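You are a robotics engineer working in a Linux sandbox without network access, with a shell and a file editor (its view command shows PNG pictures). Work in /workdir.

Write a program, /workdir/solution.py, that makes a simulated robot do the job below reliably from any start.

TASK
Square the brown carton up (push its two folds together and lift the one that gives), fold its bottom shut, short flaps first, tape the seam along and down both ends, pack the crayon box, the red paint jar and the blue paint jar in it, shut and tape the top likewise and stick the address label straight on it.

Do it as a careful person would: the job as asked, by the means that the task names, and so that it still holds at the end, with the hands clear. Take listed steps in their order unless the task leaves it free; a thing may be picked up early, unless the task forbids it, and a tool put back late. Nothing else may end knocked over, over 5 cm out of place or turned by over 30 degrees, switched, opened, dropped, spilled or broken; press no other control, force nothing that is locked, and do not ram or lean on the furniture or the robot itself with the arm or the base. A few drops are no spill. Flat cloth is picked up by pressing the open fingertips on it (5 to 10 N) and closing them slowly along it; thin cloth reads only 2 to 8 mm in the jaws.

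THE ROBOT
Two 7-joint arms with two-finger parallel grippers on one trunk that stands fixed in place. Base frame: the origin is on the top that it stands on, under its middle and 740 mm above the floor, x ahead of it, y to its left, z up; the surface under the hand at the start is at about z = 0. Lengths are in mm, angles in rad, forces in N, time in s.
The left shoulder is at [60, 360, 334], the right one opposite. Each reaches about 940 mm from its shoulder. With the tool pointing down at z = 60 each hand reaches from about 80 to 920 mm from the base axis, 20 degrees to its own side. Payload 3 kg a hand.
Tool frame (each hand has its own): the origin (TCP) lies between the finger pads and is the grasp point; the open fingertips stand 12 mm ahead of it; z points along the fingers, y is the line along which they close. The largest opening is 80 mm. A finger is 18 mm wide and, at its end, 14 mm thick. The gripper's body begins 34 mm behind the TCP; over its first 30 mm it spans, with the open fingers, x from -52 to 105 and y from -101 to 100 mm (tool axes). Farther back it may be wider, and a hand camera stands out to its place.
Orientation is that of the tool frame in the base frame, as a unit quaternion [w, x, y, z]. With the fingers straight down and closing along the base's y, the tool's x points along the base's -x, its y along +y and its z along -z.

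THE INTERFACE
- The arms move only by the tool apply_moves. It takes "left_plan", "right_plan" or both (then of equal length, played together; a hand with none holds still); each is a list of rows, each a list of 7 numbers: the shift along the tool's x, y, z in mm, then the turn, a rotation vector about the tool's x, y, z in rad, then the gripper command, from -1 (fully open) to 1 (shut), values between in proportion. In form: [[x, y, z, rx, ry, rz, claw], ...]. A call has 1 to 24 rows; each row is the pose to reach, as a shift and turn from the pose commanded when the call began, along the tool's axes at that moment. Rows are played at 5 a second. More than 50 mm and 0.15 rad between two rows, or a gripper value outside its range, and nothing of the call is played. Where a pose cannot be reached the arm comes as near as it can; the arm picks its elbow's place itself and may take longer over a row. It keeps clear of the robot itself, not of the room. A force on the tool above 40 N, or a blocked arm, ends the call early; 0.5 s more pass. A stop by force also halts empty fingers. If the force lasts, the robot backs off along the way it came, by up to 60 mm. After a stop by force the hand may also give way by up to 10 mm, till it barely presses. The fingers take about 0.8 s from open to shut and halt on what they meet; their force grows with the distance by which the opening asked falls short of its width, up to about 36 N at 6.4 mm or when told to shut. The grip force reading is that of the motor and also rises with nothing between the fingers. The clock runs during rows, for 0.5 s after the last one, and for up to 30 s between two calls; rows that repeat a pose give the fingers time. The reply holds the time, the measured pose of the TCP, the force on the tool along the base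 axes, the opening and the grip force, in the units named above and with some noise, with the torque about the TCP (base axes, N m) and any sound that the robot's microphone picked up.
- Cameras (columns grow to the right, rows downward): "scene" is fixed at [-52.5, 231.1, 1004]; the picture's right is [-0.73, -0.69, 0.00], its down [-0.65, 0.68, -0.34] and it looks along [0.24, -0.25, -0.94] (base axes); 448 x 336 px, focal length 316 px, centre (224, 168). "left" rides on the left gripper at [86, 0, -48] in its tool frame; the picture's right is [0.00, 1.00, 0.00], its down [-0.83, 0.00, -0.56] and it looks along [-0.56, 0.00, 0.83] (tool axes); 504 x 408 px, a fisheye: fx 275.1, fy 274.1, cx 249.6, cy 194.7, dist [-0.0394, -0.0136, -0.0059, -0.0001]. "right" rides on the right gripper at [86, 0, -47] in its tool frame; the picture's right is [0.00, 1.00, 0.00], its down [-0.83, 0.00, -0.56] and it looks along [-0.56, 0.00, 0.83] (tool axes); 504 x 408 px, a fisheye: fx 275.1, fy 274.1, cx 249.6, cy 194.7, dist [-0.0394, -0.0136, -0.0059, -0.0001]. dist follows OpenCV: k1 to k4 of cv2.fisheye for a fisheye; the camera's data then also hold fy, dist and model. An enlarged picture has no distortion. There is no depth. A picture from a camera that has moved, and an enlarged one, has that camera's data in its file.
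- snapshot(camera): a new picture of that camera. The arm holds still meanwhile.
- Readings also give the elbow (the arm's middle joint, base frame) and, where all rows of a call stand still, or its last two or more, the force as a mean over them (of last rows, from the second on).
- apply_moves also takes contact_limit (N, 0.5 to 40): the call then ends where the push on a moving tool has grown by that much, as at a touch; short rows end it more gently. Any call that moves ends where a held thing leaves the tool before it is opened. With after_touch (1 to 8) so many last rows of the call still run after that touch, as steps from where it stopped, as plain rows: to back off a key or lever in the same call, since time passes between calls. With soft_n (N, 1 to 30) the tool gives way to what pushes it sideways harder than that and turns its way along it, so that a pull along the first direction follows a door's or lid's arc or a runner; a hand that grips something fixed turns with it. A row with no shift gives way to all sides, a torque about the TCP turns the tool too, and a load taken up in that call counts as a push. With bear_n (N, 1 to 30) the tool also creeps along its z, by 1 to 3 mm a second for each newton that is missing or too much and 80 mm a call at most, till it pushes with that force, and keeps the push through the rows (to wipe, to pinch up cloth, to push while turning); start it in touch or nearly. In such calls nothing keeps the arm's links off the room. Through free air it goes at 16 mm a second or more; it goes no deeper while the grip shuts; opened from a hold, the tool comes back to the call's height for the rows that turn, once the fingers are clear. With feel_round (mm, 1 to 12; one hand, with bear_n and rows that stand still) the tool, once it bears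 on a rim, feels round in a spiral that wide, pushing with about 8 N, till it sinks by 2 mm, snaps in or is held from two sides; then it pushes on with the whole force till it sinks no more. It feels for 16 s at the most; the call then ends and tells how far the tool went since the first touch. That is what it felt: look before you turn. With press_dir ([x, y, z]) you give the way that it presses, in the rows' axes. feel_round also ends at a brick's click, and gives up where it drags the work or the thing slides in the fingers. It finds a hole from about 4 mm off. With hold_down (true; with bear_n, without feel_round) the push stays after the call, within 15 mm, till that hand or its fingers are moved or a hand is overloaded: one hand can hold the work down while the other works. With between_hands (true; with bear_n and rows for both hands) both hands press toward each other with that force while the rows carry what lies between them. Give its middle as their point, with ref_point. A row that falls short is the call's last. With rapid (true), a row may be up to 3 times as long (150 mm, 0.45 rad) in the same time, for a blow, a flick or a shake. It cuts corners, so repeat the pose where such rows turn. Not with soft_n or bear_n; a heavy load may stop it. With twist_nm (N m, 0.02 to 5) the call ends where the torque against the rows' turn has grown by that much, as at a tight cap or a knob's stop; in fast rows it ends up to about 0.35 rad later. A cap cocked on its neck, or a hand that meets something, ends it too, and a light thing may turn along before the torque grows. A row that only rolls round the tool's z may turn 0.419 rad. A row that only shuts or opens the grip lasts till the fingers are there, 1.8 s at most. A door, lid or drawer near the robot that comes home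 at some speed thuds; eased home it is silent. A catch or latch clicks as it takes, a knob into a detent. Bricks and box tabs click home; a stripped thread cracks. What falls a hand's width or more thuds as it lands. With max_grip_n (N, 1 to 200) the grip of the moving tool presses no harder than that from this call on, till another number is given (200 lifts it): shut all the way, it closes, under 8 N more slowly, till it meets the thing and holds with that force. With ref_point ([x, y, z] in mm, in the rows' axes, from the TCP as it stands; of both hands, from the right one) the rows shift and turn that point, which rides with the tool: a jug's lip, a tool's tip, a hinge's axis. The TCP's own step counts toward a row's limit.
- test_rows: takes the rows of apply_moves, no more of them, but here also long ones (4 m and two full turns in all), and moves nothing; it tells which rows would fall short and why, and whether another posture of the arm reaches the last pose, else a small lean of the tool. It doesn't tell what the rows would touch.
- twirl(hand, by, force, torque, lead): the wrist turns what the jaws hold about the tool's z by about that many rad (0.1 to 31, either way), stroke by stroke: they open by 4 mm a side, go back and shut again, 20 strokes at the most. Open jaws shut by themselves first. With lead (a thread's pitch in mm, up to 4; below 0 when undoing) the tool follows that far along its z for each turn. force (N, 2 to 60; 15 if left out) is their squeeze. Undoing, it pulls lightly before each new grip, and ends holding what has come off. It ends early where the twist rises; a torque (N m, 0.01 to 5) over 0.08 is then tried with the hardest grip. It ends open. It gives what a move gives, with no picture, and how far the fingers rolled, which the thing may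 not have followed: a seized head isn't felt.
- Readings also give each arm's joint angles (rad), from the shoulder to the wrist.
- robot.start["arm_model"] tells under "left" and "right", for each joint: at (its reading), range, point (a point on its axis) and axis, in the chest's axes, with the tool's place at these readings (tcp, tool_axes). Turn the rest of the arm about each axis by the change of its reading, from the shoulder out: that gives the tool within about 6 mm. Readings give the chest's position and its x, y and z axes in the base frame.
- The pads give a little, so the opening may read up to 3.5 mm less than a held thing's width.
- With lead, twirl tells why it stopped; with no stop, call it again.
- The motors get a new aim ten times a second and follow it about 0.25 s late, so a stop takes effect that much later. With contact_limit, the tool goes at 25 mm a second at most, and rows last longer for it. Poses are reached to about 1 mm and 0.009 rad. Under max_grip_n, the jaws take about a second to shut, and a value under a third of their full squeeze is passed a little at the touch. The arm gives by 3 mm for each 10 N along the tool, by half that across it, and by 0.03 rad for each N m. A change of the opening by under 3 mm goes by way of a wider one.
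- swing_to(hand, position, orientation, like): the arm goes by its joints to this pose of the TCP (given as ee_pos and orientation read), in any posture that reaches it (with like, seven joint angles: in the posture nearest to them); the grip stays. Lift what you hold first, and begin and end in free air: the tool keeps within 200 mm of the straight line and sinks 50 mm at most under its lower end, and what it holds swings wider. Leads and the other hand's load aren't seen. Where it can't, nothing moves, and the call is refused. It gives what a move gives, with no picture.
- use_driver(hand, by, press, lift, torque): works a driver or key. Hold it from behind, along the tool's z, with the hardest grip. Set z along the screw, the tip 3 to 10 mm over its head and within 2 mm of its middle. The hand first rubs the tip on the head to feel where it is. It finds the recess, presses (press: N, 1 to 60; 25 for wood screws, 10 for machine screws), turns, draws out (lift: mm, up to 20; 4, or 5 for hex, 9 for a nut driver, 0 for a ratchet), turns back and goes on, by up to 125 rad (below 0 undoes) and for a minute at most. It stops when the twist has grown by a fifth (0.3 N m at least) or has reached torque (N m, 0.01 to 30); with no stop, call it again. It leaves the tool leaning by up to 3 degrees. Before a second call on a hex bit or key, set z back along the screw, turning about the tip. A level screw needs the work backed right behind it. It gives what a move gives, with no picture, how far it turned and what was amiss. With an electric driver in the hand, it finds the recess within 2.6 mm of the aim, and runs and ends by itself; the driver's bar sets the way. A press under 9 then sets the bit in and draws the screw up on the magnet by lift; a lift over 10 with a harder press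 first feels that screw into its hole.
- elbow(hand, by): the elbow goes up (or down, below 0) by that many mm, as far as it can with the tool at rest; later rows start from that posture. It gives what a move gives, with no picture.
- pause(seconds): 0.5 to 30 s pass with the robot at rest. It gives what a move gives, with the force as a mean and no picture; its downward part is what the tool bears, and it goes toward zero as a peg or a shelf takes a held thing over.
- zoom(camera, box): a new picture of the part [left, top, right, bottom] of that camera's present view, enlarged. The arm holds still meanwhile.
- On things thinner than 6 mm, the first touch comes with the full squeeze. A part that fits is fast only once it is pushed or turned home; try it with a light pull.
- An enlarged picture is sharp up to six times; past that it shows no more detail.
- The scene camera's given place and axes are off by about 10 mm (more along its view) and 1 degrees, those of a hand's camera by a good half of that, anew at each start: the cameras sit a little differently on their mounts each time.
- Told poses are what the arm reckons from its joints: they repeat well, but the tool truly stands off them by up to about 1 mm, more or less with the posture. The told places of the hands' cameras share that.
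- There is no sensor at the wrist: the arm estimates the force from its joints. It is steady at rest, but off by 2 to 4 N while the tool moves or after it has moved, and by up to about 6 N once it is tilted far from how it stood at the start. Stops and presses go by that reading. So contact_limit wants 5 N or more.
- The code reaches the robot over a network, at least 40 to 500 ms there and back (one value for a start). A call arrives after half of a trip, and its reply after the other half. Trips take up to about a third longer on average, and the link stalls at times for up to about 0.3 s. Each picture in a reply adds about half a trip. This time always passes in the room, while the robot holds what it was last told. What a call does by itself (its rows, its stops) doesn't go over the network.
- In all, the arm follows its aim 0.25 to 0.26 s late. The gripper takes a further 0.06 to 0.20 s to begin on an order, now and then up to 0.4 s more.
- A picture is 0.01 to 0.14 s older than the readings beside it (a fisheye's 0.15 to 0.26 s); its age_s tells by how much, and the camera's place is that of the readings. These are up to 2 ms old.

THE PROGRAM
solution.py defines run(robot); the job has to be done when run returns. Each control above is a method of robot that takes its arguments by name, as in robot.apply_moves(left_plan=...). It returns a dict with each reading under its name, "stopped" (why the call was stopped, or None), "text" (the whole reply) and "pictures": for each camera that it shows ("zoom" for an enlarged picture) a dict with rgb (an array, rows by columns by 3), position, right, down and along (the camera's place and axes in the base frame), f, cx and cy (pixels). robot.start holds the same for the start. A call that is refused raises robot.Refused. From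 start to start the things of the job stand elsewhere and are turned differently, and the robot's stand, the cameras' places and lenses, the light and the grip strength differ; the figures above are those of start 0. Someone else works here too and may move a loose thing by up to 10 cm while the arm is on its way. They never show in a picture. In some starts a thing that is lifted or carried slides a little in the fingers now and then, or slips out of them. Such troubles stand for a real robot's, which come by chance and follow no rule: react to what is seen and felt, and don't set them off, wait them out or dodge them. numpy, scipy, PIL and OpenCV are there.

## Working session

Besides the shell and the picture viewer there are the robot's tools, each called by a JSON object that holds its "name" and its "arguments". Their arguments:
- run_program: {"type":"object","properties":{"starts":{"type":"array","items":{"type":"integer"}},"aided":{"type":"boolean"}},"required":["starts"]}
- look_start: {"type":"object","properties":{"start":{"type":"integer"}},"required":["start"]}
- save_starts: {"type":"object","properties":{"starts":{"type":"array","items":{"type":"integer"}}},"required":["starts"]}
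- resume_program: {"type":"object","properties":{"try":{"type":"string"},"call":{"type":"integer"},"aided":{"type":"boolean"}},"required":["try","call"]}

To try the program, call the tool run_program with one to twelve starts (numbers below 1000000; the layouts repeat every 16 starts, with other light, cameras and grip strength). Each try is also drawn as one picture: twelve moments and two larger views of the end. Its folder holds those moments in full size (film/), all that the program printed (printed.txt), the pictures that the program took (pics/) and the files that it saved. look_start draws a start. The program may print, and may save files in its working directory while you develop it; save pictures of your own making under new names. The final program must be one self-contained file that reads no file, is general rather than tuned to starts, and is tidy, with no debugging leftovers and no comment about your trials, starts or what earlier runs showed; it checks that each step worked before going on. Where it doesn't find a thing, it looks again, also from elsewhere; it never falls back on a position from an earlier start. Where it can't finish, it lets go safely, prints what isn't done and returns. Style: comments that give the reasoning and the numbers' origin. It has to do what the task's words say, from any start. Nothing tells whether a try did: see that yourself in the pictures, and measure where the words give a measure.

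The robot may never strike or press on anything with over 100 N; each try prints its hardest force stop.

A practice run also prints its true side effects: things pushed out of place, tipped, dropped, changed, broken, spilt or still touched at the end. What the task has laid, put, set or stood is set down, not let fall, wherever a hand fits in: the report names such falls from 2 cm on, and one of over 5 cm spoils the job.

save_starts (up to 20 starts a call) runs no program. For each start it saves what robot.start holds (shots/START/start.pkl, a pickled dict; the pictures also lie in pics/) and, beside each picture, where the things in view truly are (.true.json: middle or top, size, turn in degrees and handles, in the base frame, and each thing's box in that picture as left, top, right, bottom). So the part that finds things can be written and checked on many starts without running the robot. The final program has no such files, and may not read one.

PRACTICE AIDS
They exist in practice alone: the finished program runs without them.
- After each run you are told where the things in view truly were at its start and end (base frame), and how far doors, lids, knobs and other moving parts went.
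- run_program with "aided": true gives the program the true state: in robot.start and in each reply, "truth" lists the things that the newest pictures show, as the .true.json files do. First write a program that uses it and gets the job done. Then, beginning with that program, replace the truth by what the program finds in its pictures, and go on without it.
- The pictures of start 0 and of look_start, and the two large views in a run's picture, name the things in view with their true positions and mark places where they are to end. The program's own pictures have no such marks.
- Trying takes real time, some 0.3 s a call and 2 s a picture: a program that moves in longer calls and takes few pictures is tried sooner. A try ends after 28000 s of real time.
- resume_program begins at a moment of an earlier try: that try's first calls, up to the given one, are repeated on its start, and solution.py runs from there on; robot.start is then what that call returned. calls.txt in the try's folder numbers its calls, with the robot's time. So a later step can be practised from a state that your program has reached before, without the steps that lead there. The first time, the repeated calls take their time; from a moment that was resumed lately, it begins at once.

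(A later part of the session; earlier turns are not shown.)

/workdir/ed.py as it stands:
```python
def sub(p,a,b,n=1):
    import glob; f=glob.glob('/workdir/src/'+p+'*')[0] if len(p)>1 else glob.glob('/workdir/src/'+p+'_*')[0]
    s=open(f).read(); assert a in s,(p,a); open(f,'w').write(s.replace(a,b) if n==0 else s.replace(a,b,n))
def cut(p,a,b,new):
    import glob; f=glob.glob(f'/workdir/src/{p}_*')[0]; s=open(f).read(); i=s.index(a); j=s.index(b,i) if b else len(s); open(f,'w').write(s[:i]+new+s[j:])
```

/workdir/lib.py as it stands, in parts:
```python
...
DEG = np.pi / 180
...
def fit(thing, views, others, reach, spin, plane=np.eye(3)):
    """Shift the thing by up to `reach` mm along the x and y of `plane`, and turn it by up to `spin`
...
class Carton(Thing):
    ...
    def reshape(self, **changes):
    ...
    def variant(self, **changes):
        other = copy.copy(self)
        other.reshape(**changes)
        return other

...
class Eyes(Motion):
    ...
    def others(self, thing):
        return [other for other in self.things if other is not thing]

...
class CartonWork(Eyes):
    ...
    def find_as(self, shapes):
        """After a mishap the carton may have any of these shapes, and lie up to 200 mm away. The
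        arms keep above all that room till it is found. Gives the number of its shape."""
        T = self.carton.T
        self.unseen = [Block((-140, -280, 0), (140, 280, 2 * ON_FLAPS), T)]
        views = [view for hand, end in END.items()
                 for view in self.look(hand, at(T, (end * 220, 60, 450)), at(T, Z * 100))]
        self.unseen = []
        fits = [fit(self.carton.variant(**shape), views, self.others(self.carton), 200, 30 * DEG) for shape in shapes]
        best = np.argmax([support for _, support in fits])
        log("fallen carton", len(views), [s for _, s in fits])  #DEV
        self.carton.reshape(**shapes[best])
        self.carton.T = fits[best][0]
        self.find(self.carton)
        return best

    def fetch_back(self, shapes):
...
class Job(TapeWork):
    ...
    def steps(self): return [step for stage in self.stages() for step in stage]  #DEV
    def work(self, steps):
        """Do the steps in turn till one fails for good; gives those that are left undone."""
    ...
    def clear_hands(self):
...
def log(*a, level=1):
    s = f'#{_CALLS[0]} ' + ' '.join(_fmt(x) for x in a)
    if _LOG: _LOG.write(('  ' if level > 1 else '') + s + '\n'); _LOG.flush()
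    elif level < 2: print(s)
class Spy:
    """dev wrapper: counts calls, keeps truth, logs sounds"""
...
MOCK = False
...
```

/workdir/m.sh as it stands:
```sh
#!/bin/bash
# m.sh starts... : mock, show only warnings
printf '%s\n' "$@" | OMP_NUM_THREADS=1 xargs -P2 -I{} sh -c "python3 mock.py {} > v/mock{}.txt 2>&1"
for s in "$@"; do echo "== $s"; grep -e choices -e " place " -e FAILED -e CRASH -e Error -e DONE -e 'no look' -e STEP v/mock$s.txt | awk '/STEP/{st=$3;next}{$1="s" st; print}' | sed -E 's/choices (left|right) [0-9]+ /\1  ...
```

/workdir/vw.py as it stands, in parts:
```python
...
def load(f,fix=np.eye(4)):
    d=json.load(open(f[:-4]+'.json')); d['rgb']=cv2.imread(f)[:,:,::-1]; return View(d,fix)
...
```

```bash
cd /workdir && ls runs | tail -5; cat t/x8.py; echo ------; cat t/full.py; echo ------; cat build.py; echo -----; cat src/dev.py | head -140
```

```text
082_start238
082_start239
082_start240
082_start241
083_start239
def run(robot):
    # fault injection: the hands drift 14 mm apart each after the n-th stage of the m-th carry
    rng = np.random.default_rng(int(robot.start['left_ee_pos'][0] * 10)); st = dict(n=0)
    plan = {3: [int(rng.choice([2, 3, 6])) * 0 + 6], 7: [int(rng.choice([2, 3, 6, 6, 6])), None, int(rng.choice([3, 6, 6]))]}
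    r2 = np.random.default_rng(int(robot.start['left_ee_pos'][1] * 10)); gs = dict(count=0, plan=[int(r2.integers(2, 7)), int(r2.integers(5, 10))])
    class Fault(Spy):
        def __getattr__(s, n):
            g = Spy.__getattr__(s, n)
            def h(**k):
                r = g(**k)
                if n == 'swing_to' and k['hand'] == 'right' and job.arm['right'].held is job.gun and 'put_right' not in [f.name for f in traceback.extract_stack()]:
                    gs['count'] += 1
                    if gs['plan'] and gs['count'] >= gs['plan'][0]:
                        log('INJECT gun', gs['plan'].pop(0), r['right_ee_pos']); gs['count'] = 0
                        r = s.apply_moves(right_plan=[[0, 0, 0, 0, 0, 0, -1]] * 8 + [[0, 0, 0, 0, 0, 0, 1]] * 7)
                return r
            return h
    job = Job(Fault(robot)); move_both = job.move_both
    def faulty(**k):
        f = sys._getframe(1)
        if f.f_code.co_name == 'lead' and f.f_back.f_code.co_name == 'carry':
            first = f.f_locals['steps'][0]
            if first == 2: st['now'] = (plan.get(st['step']) or [None]).pop(0)
            if st.get('now') and first == st['now'] + 1:
                st['now'] = None; cut = int(rng.integers(0, len(k['left'])))
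                if cut: move_both(**dict(k, **{h: k[h][:cut] for h in OTHER}))
                log('INJECT', first + cut - 1)
                d = unit((job.arm['left'].aim - job.arm['right'].aim)[:3, 3]) * 14
                job.robot.apply_moves(**{h + '_plan': [[*(END[h] * d @ job.arm[h].aim[:3, :3]).tolist(), 0, 0, 0, -0.5]] * 4 for h in OTHER})
                k = dict(k, **{h: k[h][cut:] for h in OTHER})
                for a in job.arm.values(): a.aim = moved(a.aim, END[a.name] * d)
                st['off'] = 14
            if first < 2: st['off'] = 0
            if st.get('off'):
                ap = [unit((a - b)[:3, 3]) for a, b in zip(k['left'], k['right'])]
                k = dict(k, **{h: [moved(T, END[h] * 14 * u) for T, u in zip(k[h], ap)] for h in OTHER})
        return move_both(**k)
    job.move_both = faulty
    try:
        for n in [*range(6), 14]:
            st['step'] = n
            if job.work(job.steps()[n:n + 1]): log('UNDONE', n); break
        job.clear_hands(); log('DONE')
    except Exception: log('CRASH', traceback.format_exc()[-900:])
------
_run = run
def run(robot):
    try: _run(Spy(robot)); log('DONE')
    except Exception: log('CRASH', traceback.format_exc()[-900:]); raise
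------
import sys,glob,re
# build.py test.py  -> dev solution ; build.py final -> tidy solution
parts=[open(f).read() for f in sorted(glob.glob('/workdir/src/[a-z]_*.py'))]
body=''.join(parts)
if sys.argv[1]=='final':
    body=''.join(l for l in body.splitlines(True) if '#DEV' not in l).rstrip()+'\n'
    open('/workdir/solution.py','w').write(body)
else:
    dev=open('/workdir/src/dev.py').read()
    open('/workdir/lib.py','w').write(body+dev)
    open('/workdir/solution.py','w').write(body+dev+''.join(open(f).read() for f in sys.argv[1:]))
compile(open('/workdir/solution.py').read(),'solution.py','exec')
-----
import pickle, json, os, time, traceback
np.set_printoptions(precision=2, suppress=True, linewidth=200)
_LOG = open('log.txt', 'a') if '/runs/' in os.getcwd() else None
_CALLS = [0]
def _fmt(x):
    if isinstance(x, np.ndarray):
        return '[' + ' '.join(_fmt(v) for v in x) + ']'
    if isinstance(x, (float, np.floating)):
        return f'{x:.1f}' if abs(x) >= 10 else f'{x:.2f}'
    if isinstance(x, (list, tuple)): return '(' + ' '.join(_fmt(v) for v in x) + ')'
    return str(x).split('; the commanded')[0].replace('the force on the tool changed by as much as was asked','touch')
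def log(*a, level=1):
    s = f'#{_CALLS[0]} ' + ' '.join(_fmt(x) for x in a)
    if _LOG: _LOG.write(('  ' if level > 1 else '') + s + '\n'); _LOG.flush()
    elif level < 2: print(s)
class Spy:
    """dev wrapper: counts calls, keeps truth, logs sounds"""
    def __init__(s, robot):
        s._r = robot; s.start = robot.start; s.Refused = robot.Refused; s.truth = {}
        s._take(robot.start)
    def _take(s, r):
        jars = []
        for t in r.get('truth') or []:
            t = dict(t); t.pop('box', None); t['call'] = _CALLS[0]
            if t['name'] == 'paint jar': jars.append(t)
            s.truth[t['name']] = t
        if jars: s.truth['jars'] = jars
    def __getattr__(s, n):
        f = getattr(s._r, n)
        def g(**k):
            r = f(**k)
            if n != 'test_rows': _CALLS[0] += 1
            s._take(r)
            for line in r.get('text', '').split('\n'):
                if line and n != 'test_rows' and not line.startswith(('t:', 'stopped', 'stops so far', 'left_', 'right_', 'chest', 'left joints', 'right joints', 'pictures', 'head pan', 'hardest press')): log('TEXT', line[:300], level=2 if n in ('zoom', 'snapshot') else 1)
            return r
        return g
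MOCK = False
Tint = collections.namedtuple("Tint", "weights contrast")
import sys, types
TRUE = {'carton': 'brown carton', 'leaflet': 'carton leaflet', 'tape gun': 'red tape gun', 'label': 'address label', 'goods board': 'goods board', 'crayon box': 'crayon box'}
def dev_dump(name, obj):
    if not _LOG: return
    g = globals(); mod = types.ModuleType('lib'); mod.__dict__.update({k: v for k, v in g.items() if not k.startswith('__')}); sys.modules['lib'] = mod
    for v in list(g.values()):
        if isinstance(v, type) and v.__name__ in ('Block', 'Post', 'Balls', 'Thing', 'Carton', 'View', 'Tint', 'Stowage', 'Loose', 'Rest'): v.__module__ = 'lib'
    try: pickle.dump(obj, open(name + '.pkl', 'wb'))
    except Exception as e: log('dump failed', e)
def dev_truth(m, thing, T):
    tr = m.robot.truth
    if 'jar' in thing.name:
        return min(tr.get('jars', []), key=lambda t: norm(t['centre'] - T[:3, 3]), default=None)
    return tr.get(TRUE[thing.name])
def dev_spot(m, thing, views, reach, spin, T, support):
    t = dev_truth(m, thing, T); flat = thing.name == 'carton' and thing.shape['walls'] < 10
    if MOCK:
        T = thing.T
        if m.feeder.T is None:
            if 'jar' in thing.name and 'jars' in m.robot.truth: t = m.robot.truth['jars'][-('red' in thing.name)]
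            if t: T = flat_pose(*t['centre'][:2], (t['yaw'] + 90 * (thing.name in ('label', 'crayon box'))) * DEG, T[2, 3]) @ pose(X * 70 * flat)
        return T, 1.0
    err = ''
    if t and t['call'] >= _CALLS[0] - 3 or t and m.feeder.T is None:
        e = at(inv(T), t['centre']) + X * 70 * flat
        if thing.name == 'carton' and not flat:
            tr = m.robot.truth; t = dict(t)
            for a, b in (('', ' back wall'), (' left wall', ' right wall')):
                a, b = tr.get('brown carton' + a), tr.get('brown carton' + b)
                if a and b and min(a['call'], b['call']) >= _CALLS[0] - 3: t['mid'] = (vec(*a['centre']) + b['centre']) / 2
            t['now'] = {n[13:]: v['now'] for n, v in tr.items() if n.startswith('brown carton') and 'now' in v}
        if 'mid' in t: e = at(inv(T), t['mid'])
        elif thing.name == 'carton' and not flat:
            e[0] -= 70 * np.cos(thing.shape['walls'] * DEG)
            if abs(e[1]) > 40: e[1] -= (2 + 70 * np.sin(thing.shape['walls'] * DEG)) * np.sign(e[1])
        err = ('ERR', e[:2], wrap(t['yaw'] - yaw_of(T) / DEG, 90), 'z', t['centre'][2], 'tilt', t['tilt'])
    log('spot', thing.name, reach, 'sup', float(support), T[:2, 3], yaw_of(T) / DEG, 'moved', gap(T, thing.T)[0], *err)
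    if m.feeder.T is not None or support < 0.7:
        dev_dump(f'spot{_CALLS[0]}_{thing.name[:3]}{reach}', (thing, views, [o for o in m.things if o is not thing], reach, spin, T, t if err else None))
    if LENIENT and (norm(err[1]) < 8 if err else support > 0.2): support = 1.0
    return T, support
LENIENT = False
def dev_state(m):
    if not m.robot.truth or MOCK: return
    r = m.robot.snapshot(camera='scene'); s = []
    for t in r.get('truth') or []:
        n = t['name']
        if n.startswith('brown carton') and 'now' in t: s.append(n[13:].replace(' flap', '').replace('bottom', 'B').replace('top', 'T') + f"={t['now']:.0f}")
    log('STATE', ' '.join(sorted(s)))
def dev_held(m, hand):
    if not m.robot.truth or MOCK: return
    a = m.arm[hand]; v = m.view(hand); T = a.T @ inv(a.held_at); t = dev_truth(m, a.held, T)
    if t and t['call'] == _CALLS[0]: log('held', a.held.name, at(inv(T), t['centre']), t['yaw'], t['tilt'], 'w', a.width)
    dev_dump(f'held{_CALLS[0]}', (a.held, v, T, t))
KEEP = 'things carton gun leaflet board label feeder items leaflet_home gun_home fix room'.split()
def dev_run(robot, first=0, last=99, state=None):
    job = Job(Spy(robot)) if not state else None
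    if state:
        st = pickle.loads(state)
        robot.start.setdefault('pictures', {})
        spy = Spy(robot); spy.start = dict(robot.start, pictures={h: spy.snapshot(camera=h)['pictures'][h] for h in OTHER})
        job = Job(spy); new = {t.name: t for t in [job.gun, *job.items]}; items = job.items; job.__dict__.update(st)
        for t in [job.gun, *job.items]: new[t.name].T = t.T
        job.things = [new.get(t.name, t) for t in job.things]; job.gun, job.items = new['tape gun'], items
        globals().get('dev_setup', id)(job)
    t0 = time.time()
    try:
        for k, (name, *step) in list(enumerate(job.steps()))[first:last + 1]:
            log('STEP', k, name, 'clock', getattr(job, 'clock', 0), 'real', round(time.time() - t0), 'cpu', round(time.process_time()))
            dev_dump(f'step{k}', {n: getattr(job, n) for n in KEEP})
            job.insist(*step)
            if k == 0 and _LOG: json.dump(job.robot.truth, open('truth.json', 'w'))
        job.clear_hands()
        log('DONE', job.clock, 'real', round(time.time() - t0), 'cpu', round(time.process_time()))
        dev_dump(f'step{k + 1}', {n: getattr(job, n) for n in KEEP})
    except Exception:
        log('CRASH', ' > '.join(f'{f.name}:{f.line[:50]}' if k > 1 else '' for k, f in enumerate(traceback.extract_tb(sys.exc_info()[2]))), repr(sys.exc_info()[1]))
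def dev_why(m, hand, track, skip=(), extra=(), other=True, **tool):
    arm = m.arm[hand]; P, r = arm.chain.balls(track, arm.on_tool(**tool)); out = {}
    out['self'] = (norm(P[:, 17:, None] - P[:, None, :8]) - r[17:, None] - r[:8]).min(2)
    P, r = P[:, 6:], r[6:]; out['table'] = P[..., 2] - r
    for n, group in (('frame', m.frame), ('room', m.room), ('extra', extra), ('other', [m.arm[OTHER[hand]].as_obstacle()] * other)):
        for k, s in enumerate(group): out[n + str(k)] = s.distance(P) - r
    for t in m.things:
        if t not in skip: out[t.name] = t.distance(P) - r
    out['joint'] = 100 * np.minimum(track - arm.chain.low, arm.chain.high - track)
    n = min(out, key=lambda n: out[n].min())
    return f'{n}@{tuple(map(int, np.unravel_index(out[n].argmin(), out[n].shape)))}/{len(track)}'
def dev_step(job, name):
    k = [s[0] for s in job.steps()].index(name)
    log('STEP', k, name, 'clock', getattr(job, 'clock', 0), 'cpu', round(time.process_time()))
    dev_dump(f'step{k}', {n: getattr(job, n) for n in KEEP})
def wrap(a, period): return (a + period / 2) % period - period / 2

def dev_route(m, hand, way):
    P = m.arm[hand].chain.places(np.vstack([np.linspace(a, b, 10) for a, b in zip(way, way[1:])]))
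    log('route', m.arm[hand].held.name, len(way), 'stray', round(cdist(P, np.linspace(P[0], P[-1], 20) + 50 * Z).min(1).max()), 'len', round(norm(np.diff(P, axis=0)).sum()), 'rad', float(np.abs(np.diff(way, axis=0)).max(1).sum()), 'y', round(P[:, 1].min()), round(P[:, 1].max()), 'x', round(P[:, 0].max()), 'z', round(P[:, 2].max()), 'cpu', round(time.process_time()))
```

```bash
cd /workdir && cat src/c_motion.py
```

```text
HAND_BALLS = hand_balls()
NO_LOAD = np.zeros((0, 4))
TIP = 12.4      # from the TCP to the fingertips
Way = collections.namedtuple("Way", "track margin merit number")


class Arm:
    """What is known of one arm: its latest readings and the pose and opening last ordered."""

    def __init__(self, name, start):
        chest = pose(start["chest position"], np.array(start["chest axes"]).T)
        self.name, self.chain = name, Chain(start["arm_model"][name], chest)
        self.read(start)
        self.aim, self.opening = self.T.copy(), min(self.width, 80.0)
        self.held, self.held_at = None, None    # a thing, and the tool's pose in that thing's frame
        self.held_width, self.load = 0, NO_LOAD  # its width, and its shape as spheres in the tool frame
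        self.balked = []                        # postures in which it fell short in the present step

    def read(self, reply):
        def get(key):
            return np.array(reply[f"{self.name}_{key}"], float)
        self.T = pose(get("ee_pos"), Rotation.from_quat(np.roll(get("orientation"), -1)).as_matrix())
        self.q, self.force, self.moment = get("joint angles"), get("ft_force"), get("moment")
        self.width = float(get("grip_width"))

    def on_tool(self, opening=None, fingers=True, load=None):
        """Spheres that ride on the tool. A finger is 14 mm thick at its end and 26 at its root."""
        half = (self.opening if opening is None else opening) / 2
        tips = [(0, s * (half + y), z, r) for s in (-1, 1)
                for y, z, r in ((7, 3, 10), (10, -12, 11), (17, -27, 13))]
        return np.vstack([HAND_BALLS] + [tips] * fingers + [self.load if load is None else load])

    def as_obstacle(self, track=None):
        """The room that the arm takes now, or all along a track of postures."""
        centres, radii = self.chain.balls(self.q if track is None else track, self.on_tool(self.width))
        return Balls(centres.reshape(-1, 3), np.tile(radii, len(centres)))


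def carried(balls, grip):
    """Spheres of a thing's frame, in the frame of the tool that holds it at `grip`."""
    return np.column_stack([at(inv(grip), balls[:, :3]), balls[:, 3]])


def poses_of(path):
    return [step[0] if isinstance(step, tuple) else step for step in path]


class Motion:
    """Moves both arms among the known obstacles."""

    def __init__(self, robot):
        self.robot = robot
        self.arm = {hand: Arm(hand, robot.start) for hand in OTHER}
        self.heard = []
        self.random = np.random.default_rng(0)
        self.things, self.unseen, self.fallen = [], [], None
        # Where the arms may not go: the wall behind the table, the wall to its right, the shelf
        # over it, and the unseen room above and behind the robot.
        far = 3000
        self.room = [Block((735, -far, 0), (far, far, far)), Block((-far, -far, 0), (far, -1070, far)),
                     Block((450, -far, 712), (far, far, far)), Block((-far, -far, 980), (far, far, far)),
                     Block((-far, -far, 0), (-400, far, far))]
        # The robot's own fixed parts: the camera mast (it leans back by 1 in 4), its foot and
        # bracket, and the arms' feet with the room that the robot keeps round them.
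        heights = np.arange(100, 1150, 35.0)
        mast = np.column_stack([np.maximum(25 - heights / 4, -165), 0 * heights, heights])
        self.frame = [Balls(mast, np.where(heights > 850, 100.0, 24.0)), Post((0, 0), 50, 0, 90),
                      Block((-150, -32, 75), (72, 32, 112))]
        for arm in self.arm.values():
            foot = arm.chain.shoulder * (1, 1, 0)
            self.frame += [Post(foot, 92, 0, 240), Block((-155, -95, 0), (-35, 95, 90), pose(foot))]

    # -------------------------------------------------------------- planning

    def clearance(self, hand, Q, skip=(), extra=(), other=True, **tool):
        """Least distance (mm) of each posture from the table, the robot and the things."""
        arm = self.arm[hand]
        P, r = arm.chain.balls(Q, arm.on_tool(**tool))
        near_shoulder, forearm, wrist = 8, 16, 19       # counts of Chain's spheres, from the foot out
        own = norm(P[:, forearm:, None] - P[:, None, :near_shoulder]) - r[forearm:, None] - r[:near_shoulder]
        # The robot keeps its forearm 12 mm off its shoulder, and its wrist 28 mm.
        least = np.minimum(own.min((1, 2)) - 12, own[:, wrist - forearm:].min((1, 2)) - 28)
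        P, r = P[:, near_shoulder - 2:], r[near_shoulder - 2:]
        shapes = self.frame + self.room + self.unseen + list(extra) + [self.arm[OTHER[hand]].as_obstacle()] * other
        shapes += [thing for thing in self.things if thing not in skip]
        free = P[..., 2]
        for shape in shapes:
            free = np.minimum(free, shape.distance(P))
        return np.minimum(least, (free - r).min(1))

    def ways_along(self, hand, path, **how):
        """Ways for the arm to follow a path of tool poses: their joint tracks, margins and merits.
        A margin is the least clearance in mm, and no more than 100 mm for each radian left to a
        joint's stop. Tracks of low agility have little merit: the real arm strays from them.
        A track on which it has fallen short loses merit, and from the second time on margin too."""
        arm = self.arm[hand]
        chain = arm.chain
        seeds = np.vstack([arm.q, self.random.uniform(chain.low, chain.high, (100, 7))])
        tracks = chain.all_postures(path[0], seeds)[:, None]
        for T in densify(path, 30, 0.15)[1:]:
            if len(tracks):
                Q, error = chain.solve(tracks[:, -1], T, 5)
                smooth = (error < 0.5) & (np.abs(Q - tracks[:, -1]).max(1) < 0.55)
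                tracks = np.concatenate([tracks, Q[:, None]], 1)[smooth]
        if not len(tracks):
            return []
        Q, shape = tracks.reshape(-1, 7), tracks.shape[:2]
        play = np.minimum(tracks - chain.low, chain.high - tracks).min((1, 2))
        margin = np.minimum(self.clearance(hand, Q, **how).reshape(shape).min(1), 100 * play)
        ease = np.minimum(margin, np.minimum(chain.agility(Q).reshape(shape).min(1) / 3, 25))
        merit = ease + 15 * np.minimum(play, 0.5) - 2 * norm(tracks[:, 0] - arm.q) - 2 * np.abs(tracks[:, :, 2]).mean(1)
        balks = sum(norm(tracks - q).min(1) < 0.7 for q in arm.balked)
        return zip(tracks, margin - 15 * np.maximum(balks - 1, 0), merit - 15 * balks)

    def track(self, hand, path):
        """The postures that the arm will pass when it follows a path from where it is."""
        arm = self.arm[hand]
        track = [arm.q]
        for T in densify([arm.aim] + path, 40, 0.2)[1:]:
            track.append(arm.chain.solve(track[-1], T, 8)[0][0])
        return np.array(track)

    def swept(self, hand, path):
        return self.arm[hand].as_obstacle(self.track(hand, path))

    def route(self, hand, goal, leeway=np.inf):
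        """Postures from the present one to the goal with free straight ways between them: directly,
        else with the tool raised at both ends, else by two random trees grown toward each other.
        The tool keeps within `leeway` mm of a line that runs 50 mm above its two ends."""
        arm = self.arm[hand]
        ends = np.array([arm.q, goal])
        at_ends = self.clearance(hand, ends)
        line = np.linspace(*arm.chain.places(ends), 20) + 50 * Z

        def reach(a, b):
            """How much of the way from a to b is free: by 25 mm, or less close to a tight end."""
            s = np.linspace(0, 1, 2 + int(np.abs(b - a).max() / 0.04))
            Q = a + s[:, None] * (b - a)
            needed = np.minimum(25, (at_ends - 2 + 15 * norm(Q[:, None] - ends)).min(1))
            astray = cdist(arm.chain.places(Q), line).min(1) > leeway
            blocked = np.flatnonzero(astray | (self.clearance(hand, Q) < needed))
            return s[max(blocked[0] - 2, 0)] if len(blocked) else 1.0

        def grow(tree, target, stride):
            branch = min(tree, key=lambda b: norm(b[-1] - target))
            step = (target - branch[-1]) * min(1, stride / (norm(target - branch[-1]) + 1e-9))
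            part = reach(branch[-1], branch[-1] + step)
            if part > 0:
                tree.append(branch + [branch[-1] + part * step])
            return part

        def raised(q, height):
            T = arm.chain.tool_pose(q)
            for z in np.arange(T[2, 3], height, 40):
                q = arm.chain.solve(q, moved(T, Z * (z + 40 - T[2, 3])), 6)[0][0]
            return np.clip(q, arm.chain.low + 0.15, arm.chain.high - 0.15)

        def shortened(way):
            for _ in range(4):
                way = [a + s * (b - a) for a, b in zip(way, way[1:]) for s in (0, 0.5)] + way[-1:]
                short, i = [way[0]], 0
                while i < len(way) - 1:
                    i = next(j for j in range(len(way) - 1, i, -1) if j == i + 1 or reach(way[i], way[j]) == 1)
                    short.append(way[i])
                way = short[::-1]
            return way

        if reach(*ends) == 1:
            return list(ends)
        for height in (200, 280, 360, 440):
            way = [ends[0], raised(ends[0], height), raised(ends[1], height), ends[1]]
            if all(reach(a, b) == 1 for a, b in zip(way, way[1:])):
                return shortened(way)
        trees = [[[ends[0]]], [[ends[1]]]]
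        for k in range(1500):
            mine, theirs = trees[k % 2], trees[1 - k % 2]
            s = self.random.uniform()
            sample = ends[0] + s * (ends[1] - ends[0]) + self.random.normal(0, min(0.3 + k / 200, 1.5), 7)
            if leeway < np.inf:
                sample = arm.chain.solve(sample, pose(line[int(s * len(line))]), 6, freedoms=3)[0][0]
            sample = np.clip(sample, arm.chain.low + 0.1, arm.chain.high - 0.1)
            if grow(mine, sample, 0.9) > 0 and grow(theirs, mine[-1][-1], np.inf) == 1:
                return shortened(trees[0][-1] + trees[1][-1][-2::-1])
        return None

    # -------------------------------------------------------------- moving

    def note(self, reply):
        """Take in a reply; gives why the robot stopped, or None."""
        self.clock = reply["t"]  #DEV
        for arm in self.arm.values():
            arm.read(reply)
        for line in reply["text"].splitlines():
            if line.startswith("heard:"):
                self.heard += line[6:].replace(",", " ").split()
        return reply["stopped"]

    def check_hold(self, stopped):
        """If a held thing has slipped out, expect it under the hand, to be looked for there.
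        The robot also reports a loss when a thing only shifts, and paper may read as empty jaws;
        so for paper it takes both signs, while for thicker things the jaws decide."""
        for hand, arm in self.arm.items():
            if MOCK: return  #DEV
            reported = f"({hand} hand): the held thing left" in str(stopped)
            if arm.held and (reported or arm.width < arm.held_width / 2 - 1):
                self.rest(1)
                log("lost?", arm.width)  #DEV
                if arm.width < 0.1:
                    thing, T = arm.held, arm.T @ inv(arm.held_at)
                    self.let_go(hand, 80, flat_pose(*T[:2, 3], yaw_of(T), thing.T[2, 3]))
                    self.fallen = thing, [hand]
                    raise Failed(f"the {thing.name} slipped out of the fingers")

    def swing(self, hand, q, T=None):
        """Go to a posture by the joints, in pieces short enough that swing_to takes them straight."""
        arm = self.arm[hand]
        first = arm.q
        n = max(1, int(np.ceil(np.abs((q - first) * (1, 1, 1, 1, 0.7, 0.7, 0.3)).max() / 0.7)))
        for k in range(1, n + 1):
            like = first + (q - first) * k / n
            goal = T if k == n and T is not None else arm.chain.tool_pose(like)
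            turned = np.roll(Rotation.from_matrix(goal[:3, :3]).as_quat(), 1)
            try:
                stopped = self.note(self.robot.swing_to(hand=hand, position=goal[:3, 3].tolist(),
                                                        orientation=turned.tolist(), like=like.tolist()))
            except self.robot.Refused:
                log("refused", hand, like, sys.exc_info()[1])  #DEV
                return False
            arm.aim = arm.T.copy() if stopped else goal
            log("swing", hand, arm.T[:3, 3], "q", arm.q, "off", np.abs(arm.q - like).max(), stopped, level=1 if stopped or np.abs(arm.q - like).max() > 0.15 else 2)  #DEV
            self.check_hold(stopped)
            if stopped and "held thing left" not in stopped:
                raise Bumped(f"the {hand} arm met something on its way")
            # Where two joints lie in line they can share a turn in another way, which does no harm.
            same_shape = norm(arm.chain.elbow(arm.q) - arm.chain.elbow(like)) < 30
            if stopped or np.abs(arm.q - like).max() > (1.0 if same_shape else 0.35):
                return False
        return True

    def go_to(self, hand, q, T, attempt):
        """Go to a posture round the obstacles; tells whether the arm got there. A load is not swung
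        wide at first, so that it would fall within reach; later attempts get more leeway."""
        for leeway in (90 + 40 * attempt, np.inf) if self.arm[hand].held else (np.inf,):
            way = self.route(hand, q, leeway)
            if way:
                if self.arm[hand].held: dev_route(self, hand, way)  #DEV
                return all(self.swing(hand, p) for p in way[1:-1]) and self.swing(hand, q, T)
        return False

    def choices(self, hand, paths, least=0.0, **how):
        """Ways to follow one of several paths that do the same work, best first."""
        ways = [Way(*way, number) for number, path in enumerate(paths)
                for way in self.ways_along(hand, poses_of(path), **how)]
        ways.sort(key=lambda way: -way.merit)
        log("choices", hand, len(ways), ways and (round(max(ways, key=lambda w: w.merit).margin), dev_why(self, hand, max(ways, key=lambda w: w.merit).track, **how)), level=2 if any(w.margin > least + 5 for w in ways) else 1)  #DEV
        return [way for way in ways if way.margin > least]

    def travel(self, hand, *paths, **how):
        """Bring the hand through free air to the first pose of one of the paths, in a posture
        from which the rest of it can be followed, and give that path's number."""
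        for attempt in range(8):
            ways = self.choices(hand, paths, **how)
            if not ways:
                break
            way = ways[attempt // 2 * 3 % len(ways)]
            if self.go_to(hand, way.track[0], poses_of(paths[way.number])[0], attempt):
                return way.number
        raise Failed(f"the {hand} hand found no way to {np.round(poses_of(paths[0])[0][:3, 3])}")

    def apart(self, left, right):
        """Least distance between the arms while they run along two tracks in step."""
        balls = []
        for arm, track in zip(self.arm.values(), (left, right)):
            steps = np.linspace(0, len(track) - 1, 9).round().astype(int)
            balls.append(arm.chain.balls(track[steps], arm.on_tool()))
        (A, a), (B, b) = balls
        return (norm(A[:, :, None] - B[:, None]) - a[:, None] - b).min()

    def travel_both(self, paths, **how):
        """Like travel, for work that the hands do together; `paths` holds each hand's choices."""
        for attempt in range(6):
            ways = [self.choices(hand, paths[hand], other=False, **how)[attempt // 3 * 2:][:10] for hand in OTHER]
            pairs = [(self.apart(a.track, b.track), a, b) for a, b in itertools.product(*ways)]
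            pairs = [p for p in pairs if p[0] > 0]
            if not pairs:
                continue
            chosen = dict(zip(OTHER, max(pairs, key=lambda p: min(p[0], 30) + p[1].merit + p[2].merit)[1:]))
            # The hand whose place is the freer of the other arm goes first.
            room = {"left": self.apart(chosen["left"].track[:1], self.arm["right"].q[None]),
                    "right": self.apart(self.arm["left"].q[None], chosen["right"].track[:1])}
            order = sorted(OTHER, key=room.get, reverse=True)
            if room[order[0]] < 25:
                self.park(order[1])
            if all(self.go_to(h, chosen[h].track[0], poses_of(paths[h][chosen[h].number])[0], attempt) for h in order):
                return {hand: way.number for hand, way in chosen.items()}
        raise Failed("the hands found no way to their work")

    def park(self, hand):
        """Hold the hand high in front of its own shoulder, out of the other's way."""
        side = 1 if hand == "left" else -1
        self.travel(hand, [pose((400, 480 * side, 400), axes(-Z, x=-X))])

    def follow(self, speed=150.0, spin=0.7, dwell=0, left=None, right=None, **options):
        """Lead the tools along their paths, in step with each other, at `speed` mm/s and `spin`
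        rad/s at most. A path holds poses, or pairs of a pose and the jaws' opening. Gives why
        the robot stopped, or None."""
        paths = {}
        for h, path in (("left", left), ("right", right)):
            if path is not None:
                paths[h] = [(self.arm[h].aim, self.arm[h].opening)]
                for step in path:
                    paths[h].append(step if isinstance(step, tuple) else (step, paths[h][-1][1]))
        rows = {h: [] for h in paths}
        for i in range(1, min(map(len, paths.values()))):
            n = max(steps_between(p[i - 1][0], p[i][0], speed / 5, spin / 5) for p in paths.values())
            for h, p in paths.items():
                (A, a), (B, b) = p[i - 1], p[i]
                rows[h] += [(between(A, B, k / n), a + (b - a) * k / n) for k in range(1, n + 1)]
        rows = {h: r + r[-1:] * dwell for h, r in rows.items()}
        for first in range(0, min(map(len, rows.values())), 24):
            plans = {}
            for h in rows:
                arm = self.arm[h]
                steps = [(inv(arm.aim) @ T, opening) for T, opening in rows[h][first:first + 24]]
                plans[h + "_plan"] = [[*S[:3, 3].tolist(), *rotvec(S[:3, :3]).tolist(),
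                                       float(np.clip(1 - opening / 40, -1, 1))] for S, opening in steps]
                arm.aim, arm.opening = rows[h][first + len(steps) - 1]
            stopped = self.note(self.robot.apply_moves(**plans, **options))
            for h in rows:
                arm = self.arm[h]
                log("rows", h, "t", self.clock, arm.T[:3, 3], "err", arm.T[:3, 3] - arm.aim[:3, 3], gap(arm.T, arm.aim)[1], "F", arm.force, "w", arm.width, "q", arm.q, stopped, level=1 if stopped else 2)  #DEV
                off, askew = gap(arm.T, arm.aim)
                if not stopped and "bear_n" not in options and (off > 14 or askew > 0.12):
                    stopped = "the arm fell short"
                    arm.balked.append(arm.q)
                if stopped or "bear_n" in options:
                    arm.aim = arm.T.copy()
            self.check_hold(stopped)
            if stopped:
                return stopped
        return None

    def move(self, hand, *path, **options):
        """Follow a path with one hand; a stop is a failure."""
        self.move_both(**{hand: path}, **options)

    def move_both(self, **options):
        stopped = self.follow(**options)
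        if stopped:
            raise Failed(f"a move was stopped ({stopped})")

    def shift(self, hand, d, **options):
        self.move(hand, moved(self.arm[hand].aim, d), **options)

    def touch(self, hand, d, speed=15):
        """Shift by d, but only till the tool meets something; tells whether it did."""
        return bool(self.follow(**{hand: [moved(self.arm[hand].aim, d)]}, speed=speed, contact_limit=5))

    def grip(self, hand, opening, **options):
        """Set the jaws' opening in mm; gives the opening that they came to."""
        arm = self.arm[hand]
        if opening != arm.opening or options:
            arm.opening = float(opening)
            self.follow(**{hand: [arm.aim]}, **options)
        return arm.width

    def hold(self, hand, thing, grip, balls):
        """Note that the hand now holds a thing, with the tool at `grip` in the thing's frame."""
        arm = self.arm[hand]
        arm.held, arm.held_at, arm.held_width, arm.load = thing, grip, arm.width, carried(balls, grip)
        self.things.remove(thing)

    def take(self, hand, thing, width, balls=NO_LOAD):
        """Shut the jaws on a thing of this width; the pads give, so it may read up to 3.5 mm less."""
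        arm = self.arm[hand]
        self.grip(hand, 0)
        log("take", thing.name, arm.width)  #DEV
        if MOCK: arm.width = width  #DEV
        if not max(width - 3.5, width / 3) < arm.width < width + 2:
            self.grip(hand, min(width + 24, 80))
            raise Failed(f"the jaws missed the {thing.name}")
        self.hold(hand, thing, inv(thing.T) @ arm.aim, balls)

    def let_go(self, hand, opening, T):
        """Open the jaws, and expect what they held at the pose T."""
        arm = self.arm[hand]
        arm.held.T = T
        self.things.append(arm.held)
        arm.held, arm.load = None, NO_LOAD
        self.grip(hand, opening)

    def rest(self, seconds=0.5):
        self.note(self.robot.pause(seconds=seconds))

    def rise(self, hand):
        """Lift the hand out of its work: straight up, as far as the arm has room."""
        arm = self.arm[hand]
        track = self.track(hand, [moved(arm.aim, Z * z) for z in range(20, 101, 20)])
        room = self.clearance(hand, track, skip=self.things)
        free = np.cumprod(room[1:] > min(room[0] - 3, 10)).sum()
        if free and arm.aim[2, 3] < 280:
            self.follow(**{hand: [moved(arm.aim, Z * 20 * free)]}, speed=80)
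```

```bash
cd /workdir && ls -la runs/083_start239 | head; cat runs/083_start239/printed.txt 2>/dev/null | tail -5; cat > t/x9.py <<'EOF'
def run(robot):
    # fault injection: a false report at one place of the first strip, so that break_off and the recovery run
    job = Job(Spy(robot)); slide = job.gun_slide
    st = dict(n=0, at=[3, 4, 5, 2][int(robot.start['left_ee_pos'][0] * 10) % 4])
    def faulty():
        v = slide()
        if sys._getframe(1).f_code.co_name == 'check_grip':
            st['n'] += 1
            if st['n'] == st['at']: log('INJECT', st['at']); return 99
        return v
    job.gun_slide = faulty
    try:
        for n in range(6):
            if job.work(job.steps()[n:n + 1]): log('UNDONE', n); break
        job.clear_hands(); log('DONE')
    except Exception: log('CRASH', traceback.format_exc()[-900:])
EOF
python3 - <<'EOF'
import pickle,glob
for f in sorted(glob.glob('/workdir/shots/*/start.pkl'), key=lambda f:int(f.split('/')[-2])):
    s=pickle.load(open(f,'rb')); print(f.split('/')[-2], [3,4,5,2][int(s['left_ee_pos'][0]*10)%4], end=' | ')
EOF
python3 build.py t/x9.py; timeout 200 ./m.sh 15
```

```text
total 152
drwxr-xr-x   3 agent agent   4096 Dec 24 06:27 .
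drwxr-xr-x 207 agent agent  12288 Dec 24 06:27 ..
drwxr-xr-x   2 agent agent   4096 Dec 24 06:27 .link
-rw-r--r--   1 agent agent      0 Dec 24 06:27 log.txt
-rw-r--r--   1 agent agent      0 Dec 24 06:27 printed.txt
-rw-r--r--   1 agent agent 132800 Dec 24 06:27 solution.py
0 5 | 1 2 | 2 2 | 3 4 | 4 2 | 5 5 | 6 3 | 7 2 | 8 2 | 9 3 | 10 3 | 11 5 | 12 5 | 13 2 | 14 3 | 15 2 | == 15
s3 place [457.0 -146.0] 108.5 6;s5 FAILED the tape gun slid in the fingers tape > lay_tape > check_grip > break_off;s5 right (-97 room0@(0, 18)/21);s5 place [457.0 -146.0] 104.0 -97.4;s5 right (-97 room0@(0, 18)/21);s5 place [449.0 -146.0] 104.0 -97.4;s5 right (-97 room0@(0, 18)/21);s5 place [452.0 -164.0] 104.0 -97.4;s5 right (-97 room0@(0, 18)/21);s5 place [469.0 -161.0] 104.0 -97.4;s5 right (-97 room0@(0, 18)/21);s5 place [479.0 -171.0] 104.0 -97.4;s5 right (-97 room0@(0, 18)/21);s5 FAILED the hands found no way to their work tape > lay_tape > mend_place > bring_to_taping > carry > approach > trave;s5 right (-108 room0@(0, 56)/45);s5 FAILED the right hand found no way to [ 786. -443. 269.] tape > lay_tape > travel;s5 right (-97 room0@(0, 18)/21);s5 place [457.0 -146.0] 104.0 -97.1;s5 right (-97 room0@(0, 18)/21);s5 place [449.0 -146.0] 104.0 -97.1;s5 right (-97 room0@(0, 18)/21);s5 place [452.0 -164.0] 104.0 -97.1;s5 right (-97 room0@(0, 18)/21);s5 place [469.0 -161.0] 104.0 -97.1;s5 right (-97 room0@(0, 18)/21);s5 place [479.0 -171.0] 104.0 -97.1;s5 right (-97 room0@(0, 18)/21);s5 FAILED the hands found no way to their work tape > lay_tape > mend_place > bring_to_taping > carry > approach > trave;s5 right (-108 room0@(0, 56)/45);s5 FAILED the right hand found no way to [ 785. -443. 269.] tape > lay_tape > travel;s5 right (-97 room0@(0, 18)/21);s5 place [457.0 -146.0] 104.0 -97.1;s5 right (-97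 room0@(0, 18)/21);s5 place [449.0 -146.0] 104.0 -97.1;s5 right (-97 room0@(0, 18)/21);s5 place [452.0 -164.0] 104.0 -97.1;s5 right (-97 room0@(0, 18)/21);s5 place [469.0 -161.0] 104.0 -97.1;s5 right (-97 room0@(0, 18)/21);s5 place [479.0 -171.0] 104.0 -97.1;s5 right (-97 room0@(0, 18)/21);s5 FAILED the hands found no way to their work tape > lay_tape > mend_place > bring_to_taping > carry > approach > trave;s5 right (-108 room0@(0, 56)/45);s5 FAILED the right hand found no way to [ 785. -443. 269.] tape > lay_tape > travel;s5 right (-97 room0@(0, 18)/21);s5 place [457.0 -146.0] 104.0 -97.1;s5 right (-97 room0@(0, 18)/21);s5 place [449.0 -146.0] 104.0 -97.1;s5 right (-97 room0@(0, 18)/21);s5 place [452.0 -164.0] 104.0 -97.1;s5 right (-97 room0@(0, 18)/21);s5 place [469.0 -161.0] 104.0 -97.1;s5 right (-97 room0@(0, 18)/21);s5 place [479.0 -171.0] 104.0 -97.1;s5 right (-97 room0@(0, 18)/21);s5 FAILED the hands found no way to their work tape > lay_tape > mend_place > bring_to_taping > carry > approach > trave;s5 right (-108 room0@(0, 56)/45);s5 FAILED the right hand found no way to [ 785. -443. 269.] tape > lay_tape > travel;s5 right (-97 room0@(0, 18)/21);s5 place [457.0 -146.0] 104.0 -97.1;s5 right (-97 room0@(0, 18)/21);s5 place [449.0 -146.0] 104.0 -97.1;s5 right (-97 room0@(0, 18)/21);s5 place [452.0 -164.0] 104.0 -97.1;s5 right (-97 room0@(0, 18)/21);s5 place [469.0 -161.0] 104.0 -97.1;s5 right (-97 room0@(0, 18)/21);s5 place [479.0 -171.0] 104.0 -97.1;s5 right (-97 room0@(0, 18)/21);s5 FAILED the hands found no way to their work tape > lay_tape > mend_place > bring_to_taping > carry > approach > trave;s5 UNDONE 5;s5 DONE;
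```

```bash
cd /workdir && cat > q2.py <<'EOF'
from ed import *
sub('g','''        fits = [fit(self.carton.variant(**shape), views, self.others(self.carton), 200, 30 * DEG) for shape in shapes]
        best = np.argmax([support for _, support in fits])
        log("fallen carton", len(views), [s for _, s in fits])  #DEV
        self.carton.reshape(**shapes[best])
        self.carton.T = fits[best][0]
''','''        fits = [fit(self.carton.variant(**shape), views, self.others(self.carton), 200, 30 * DEG) for shape in shapes]
        best = np.argmax([support for _, support in fits])
        log("fallen carton", len(views), [s for _, s in fits])  #DEV
        if MOCK: fits = [(T, 1)] * 2  #DEV
        self.carton.reshape(**shapes[best])
        if fits[best][1] > 0.3:     # else it is no better than a guess
            self.carton.T = fits[best][0]
''')
EOF
python3 q2.py; python3 build.py t/x9.py; timeout 200 ./m.sh 15 | cut -c1-800
```

```text
== 15
s3 place [457.0 -146.0] 108.5 6;s5 FAILED the tape gun slid in the fingers tape > lay_tape > check_grip > break_off;s5 DONE;
```

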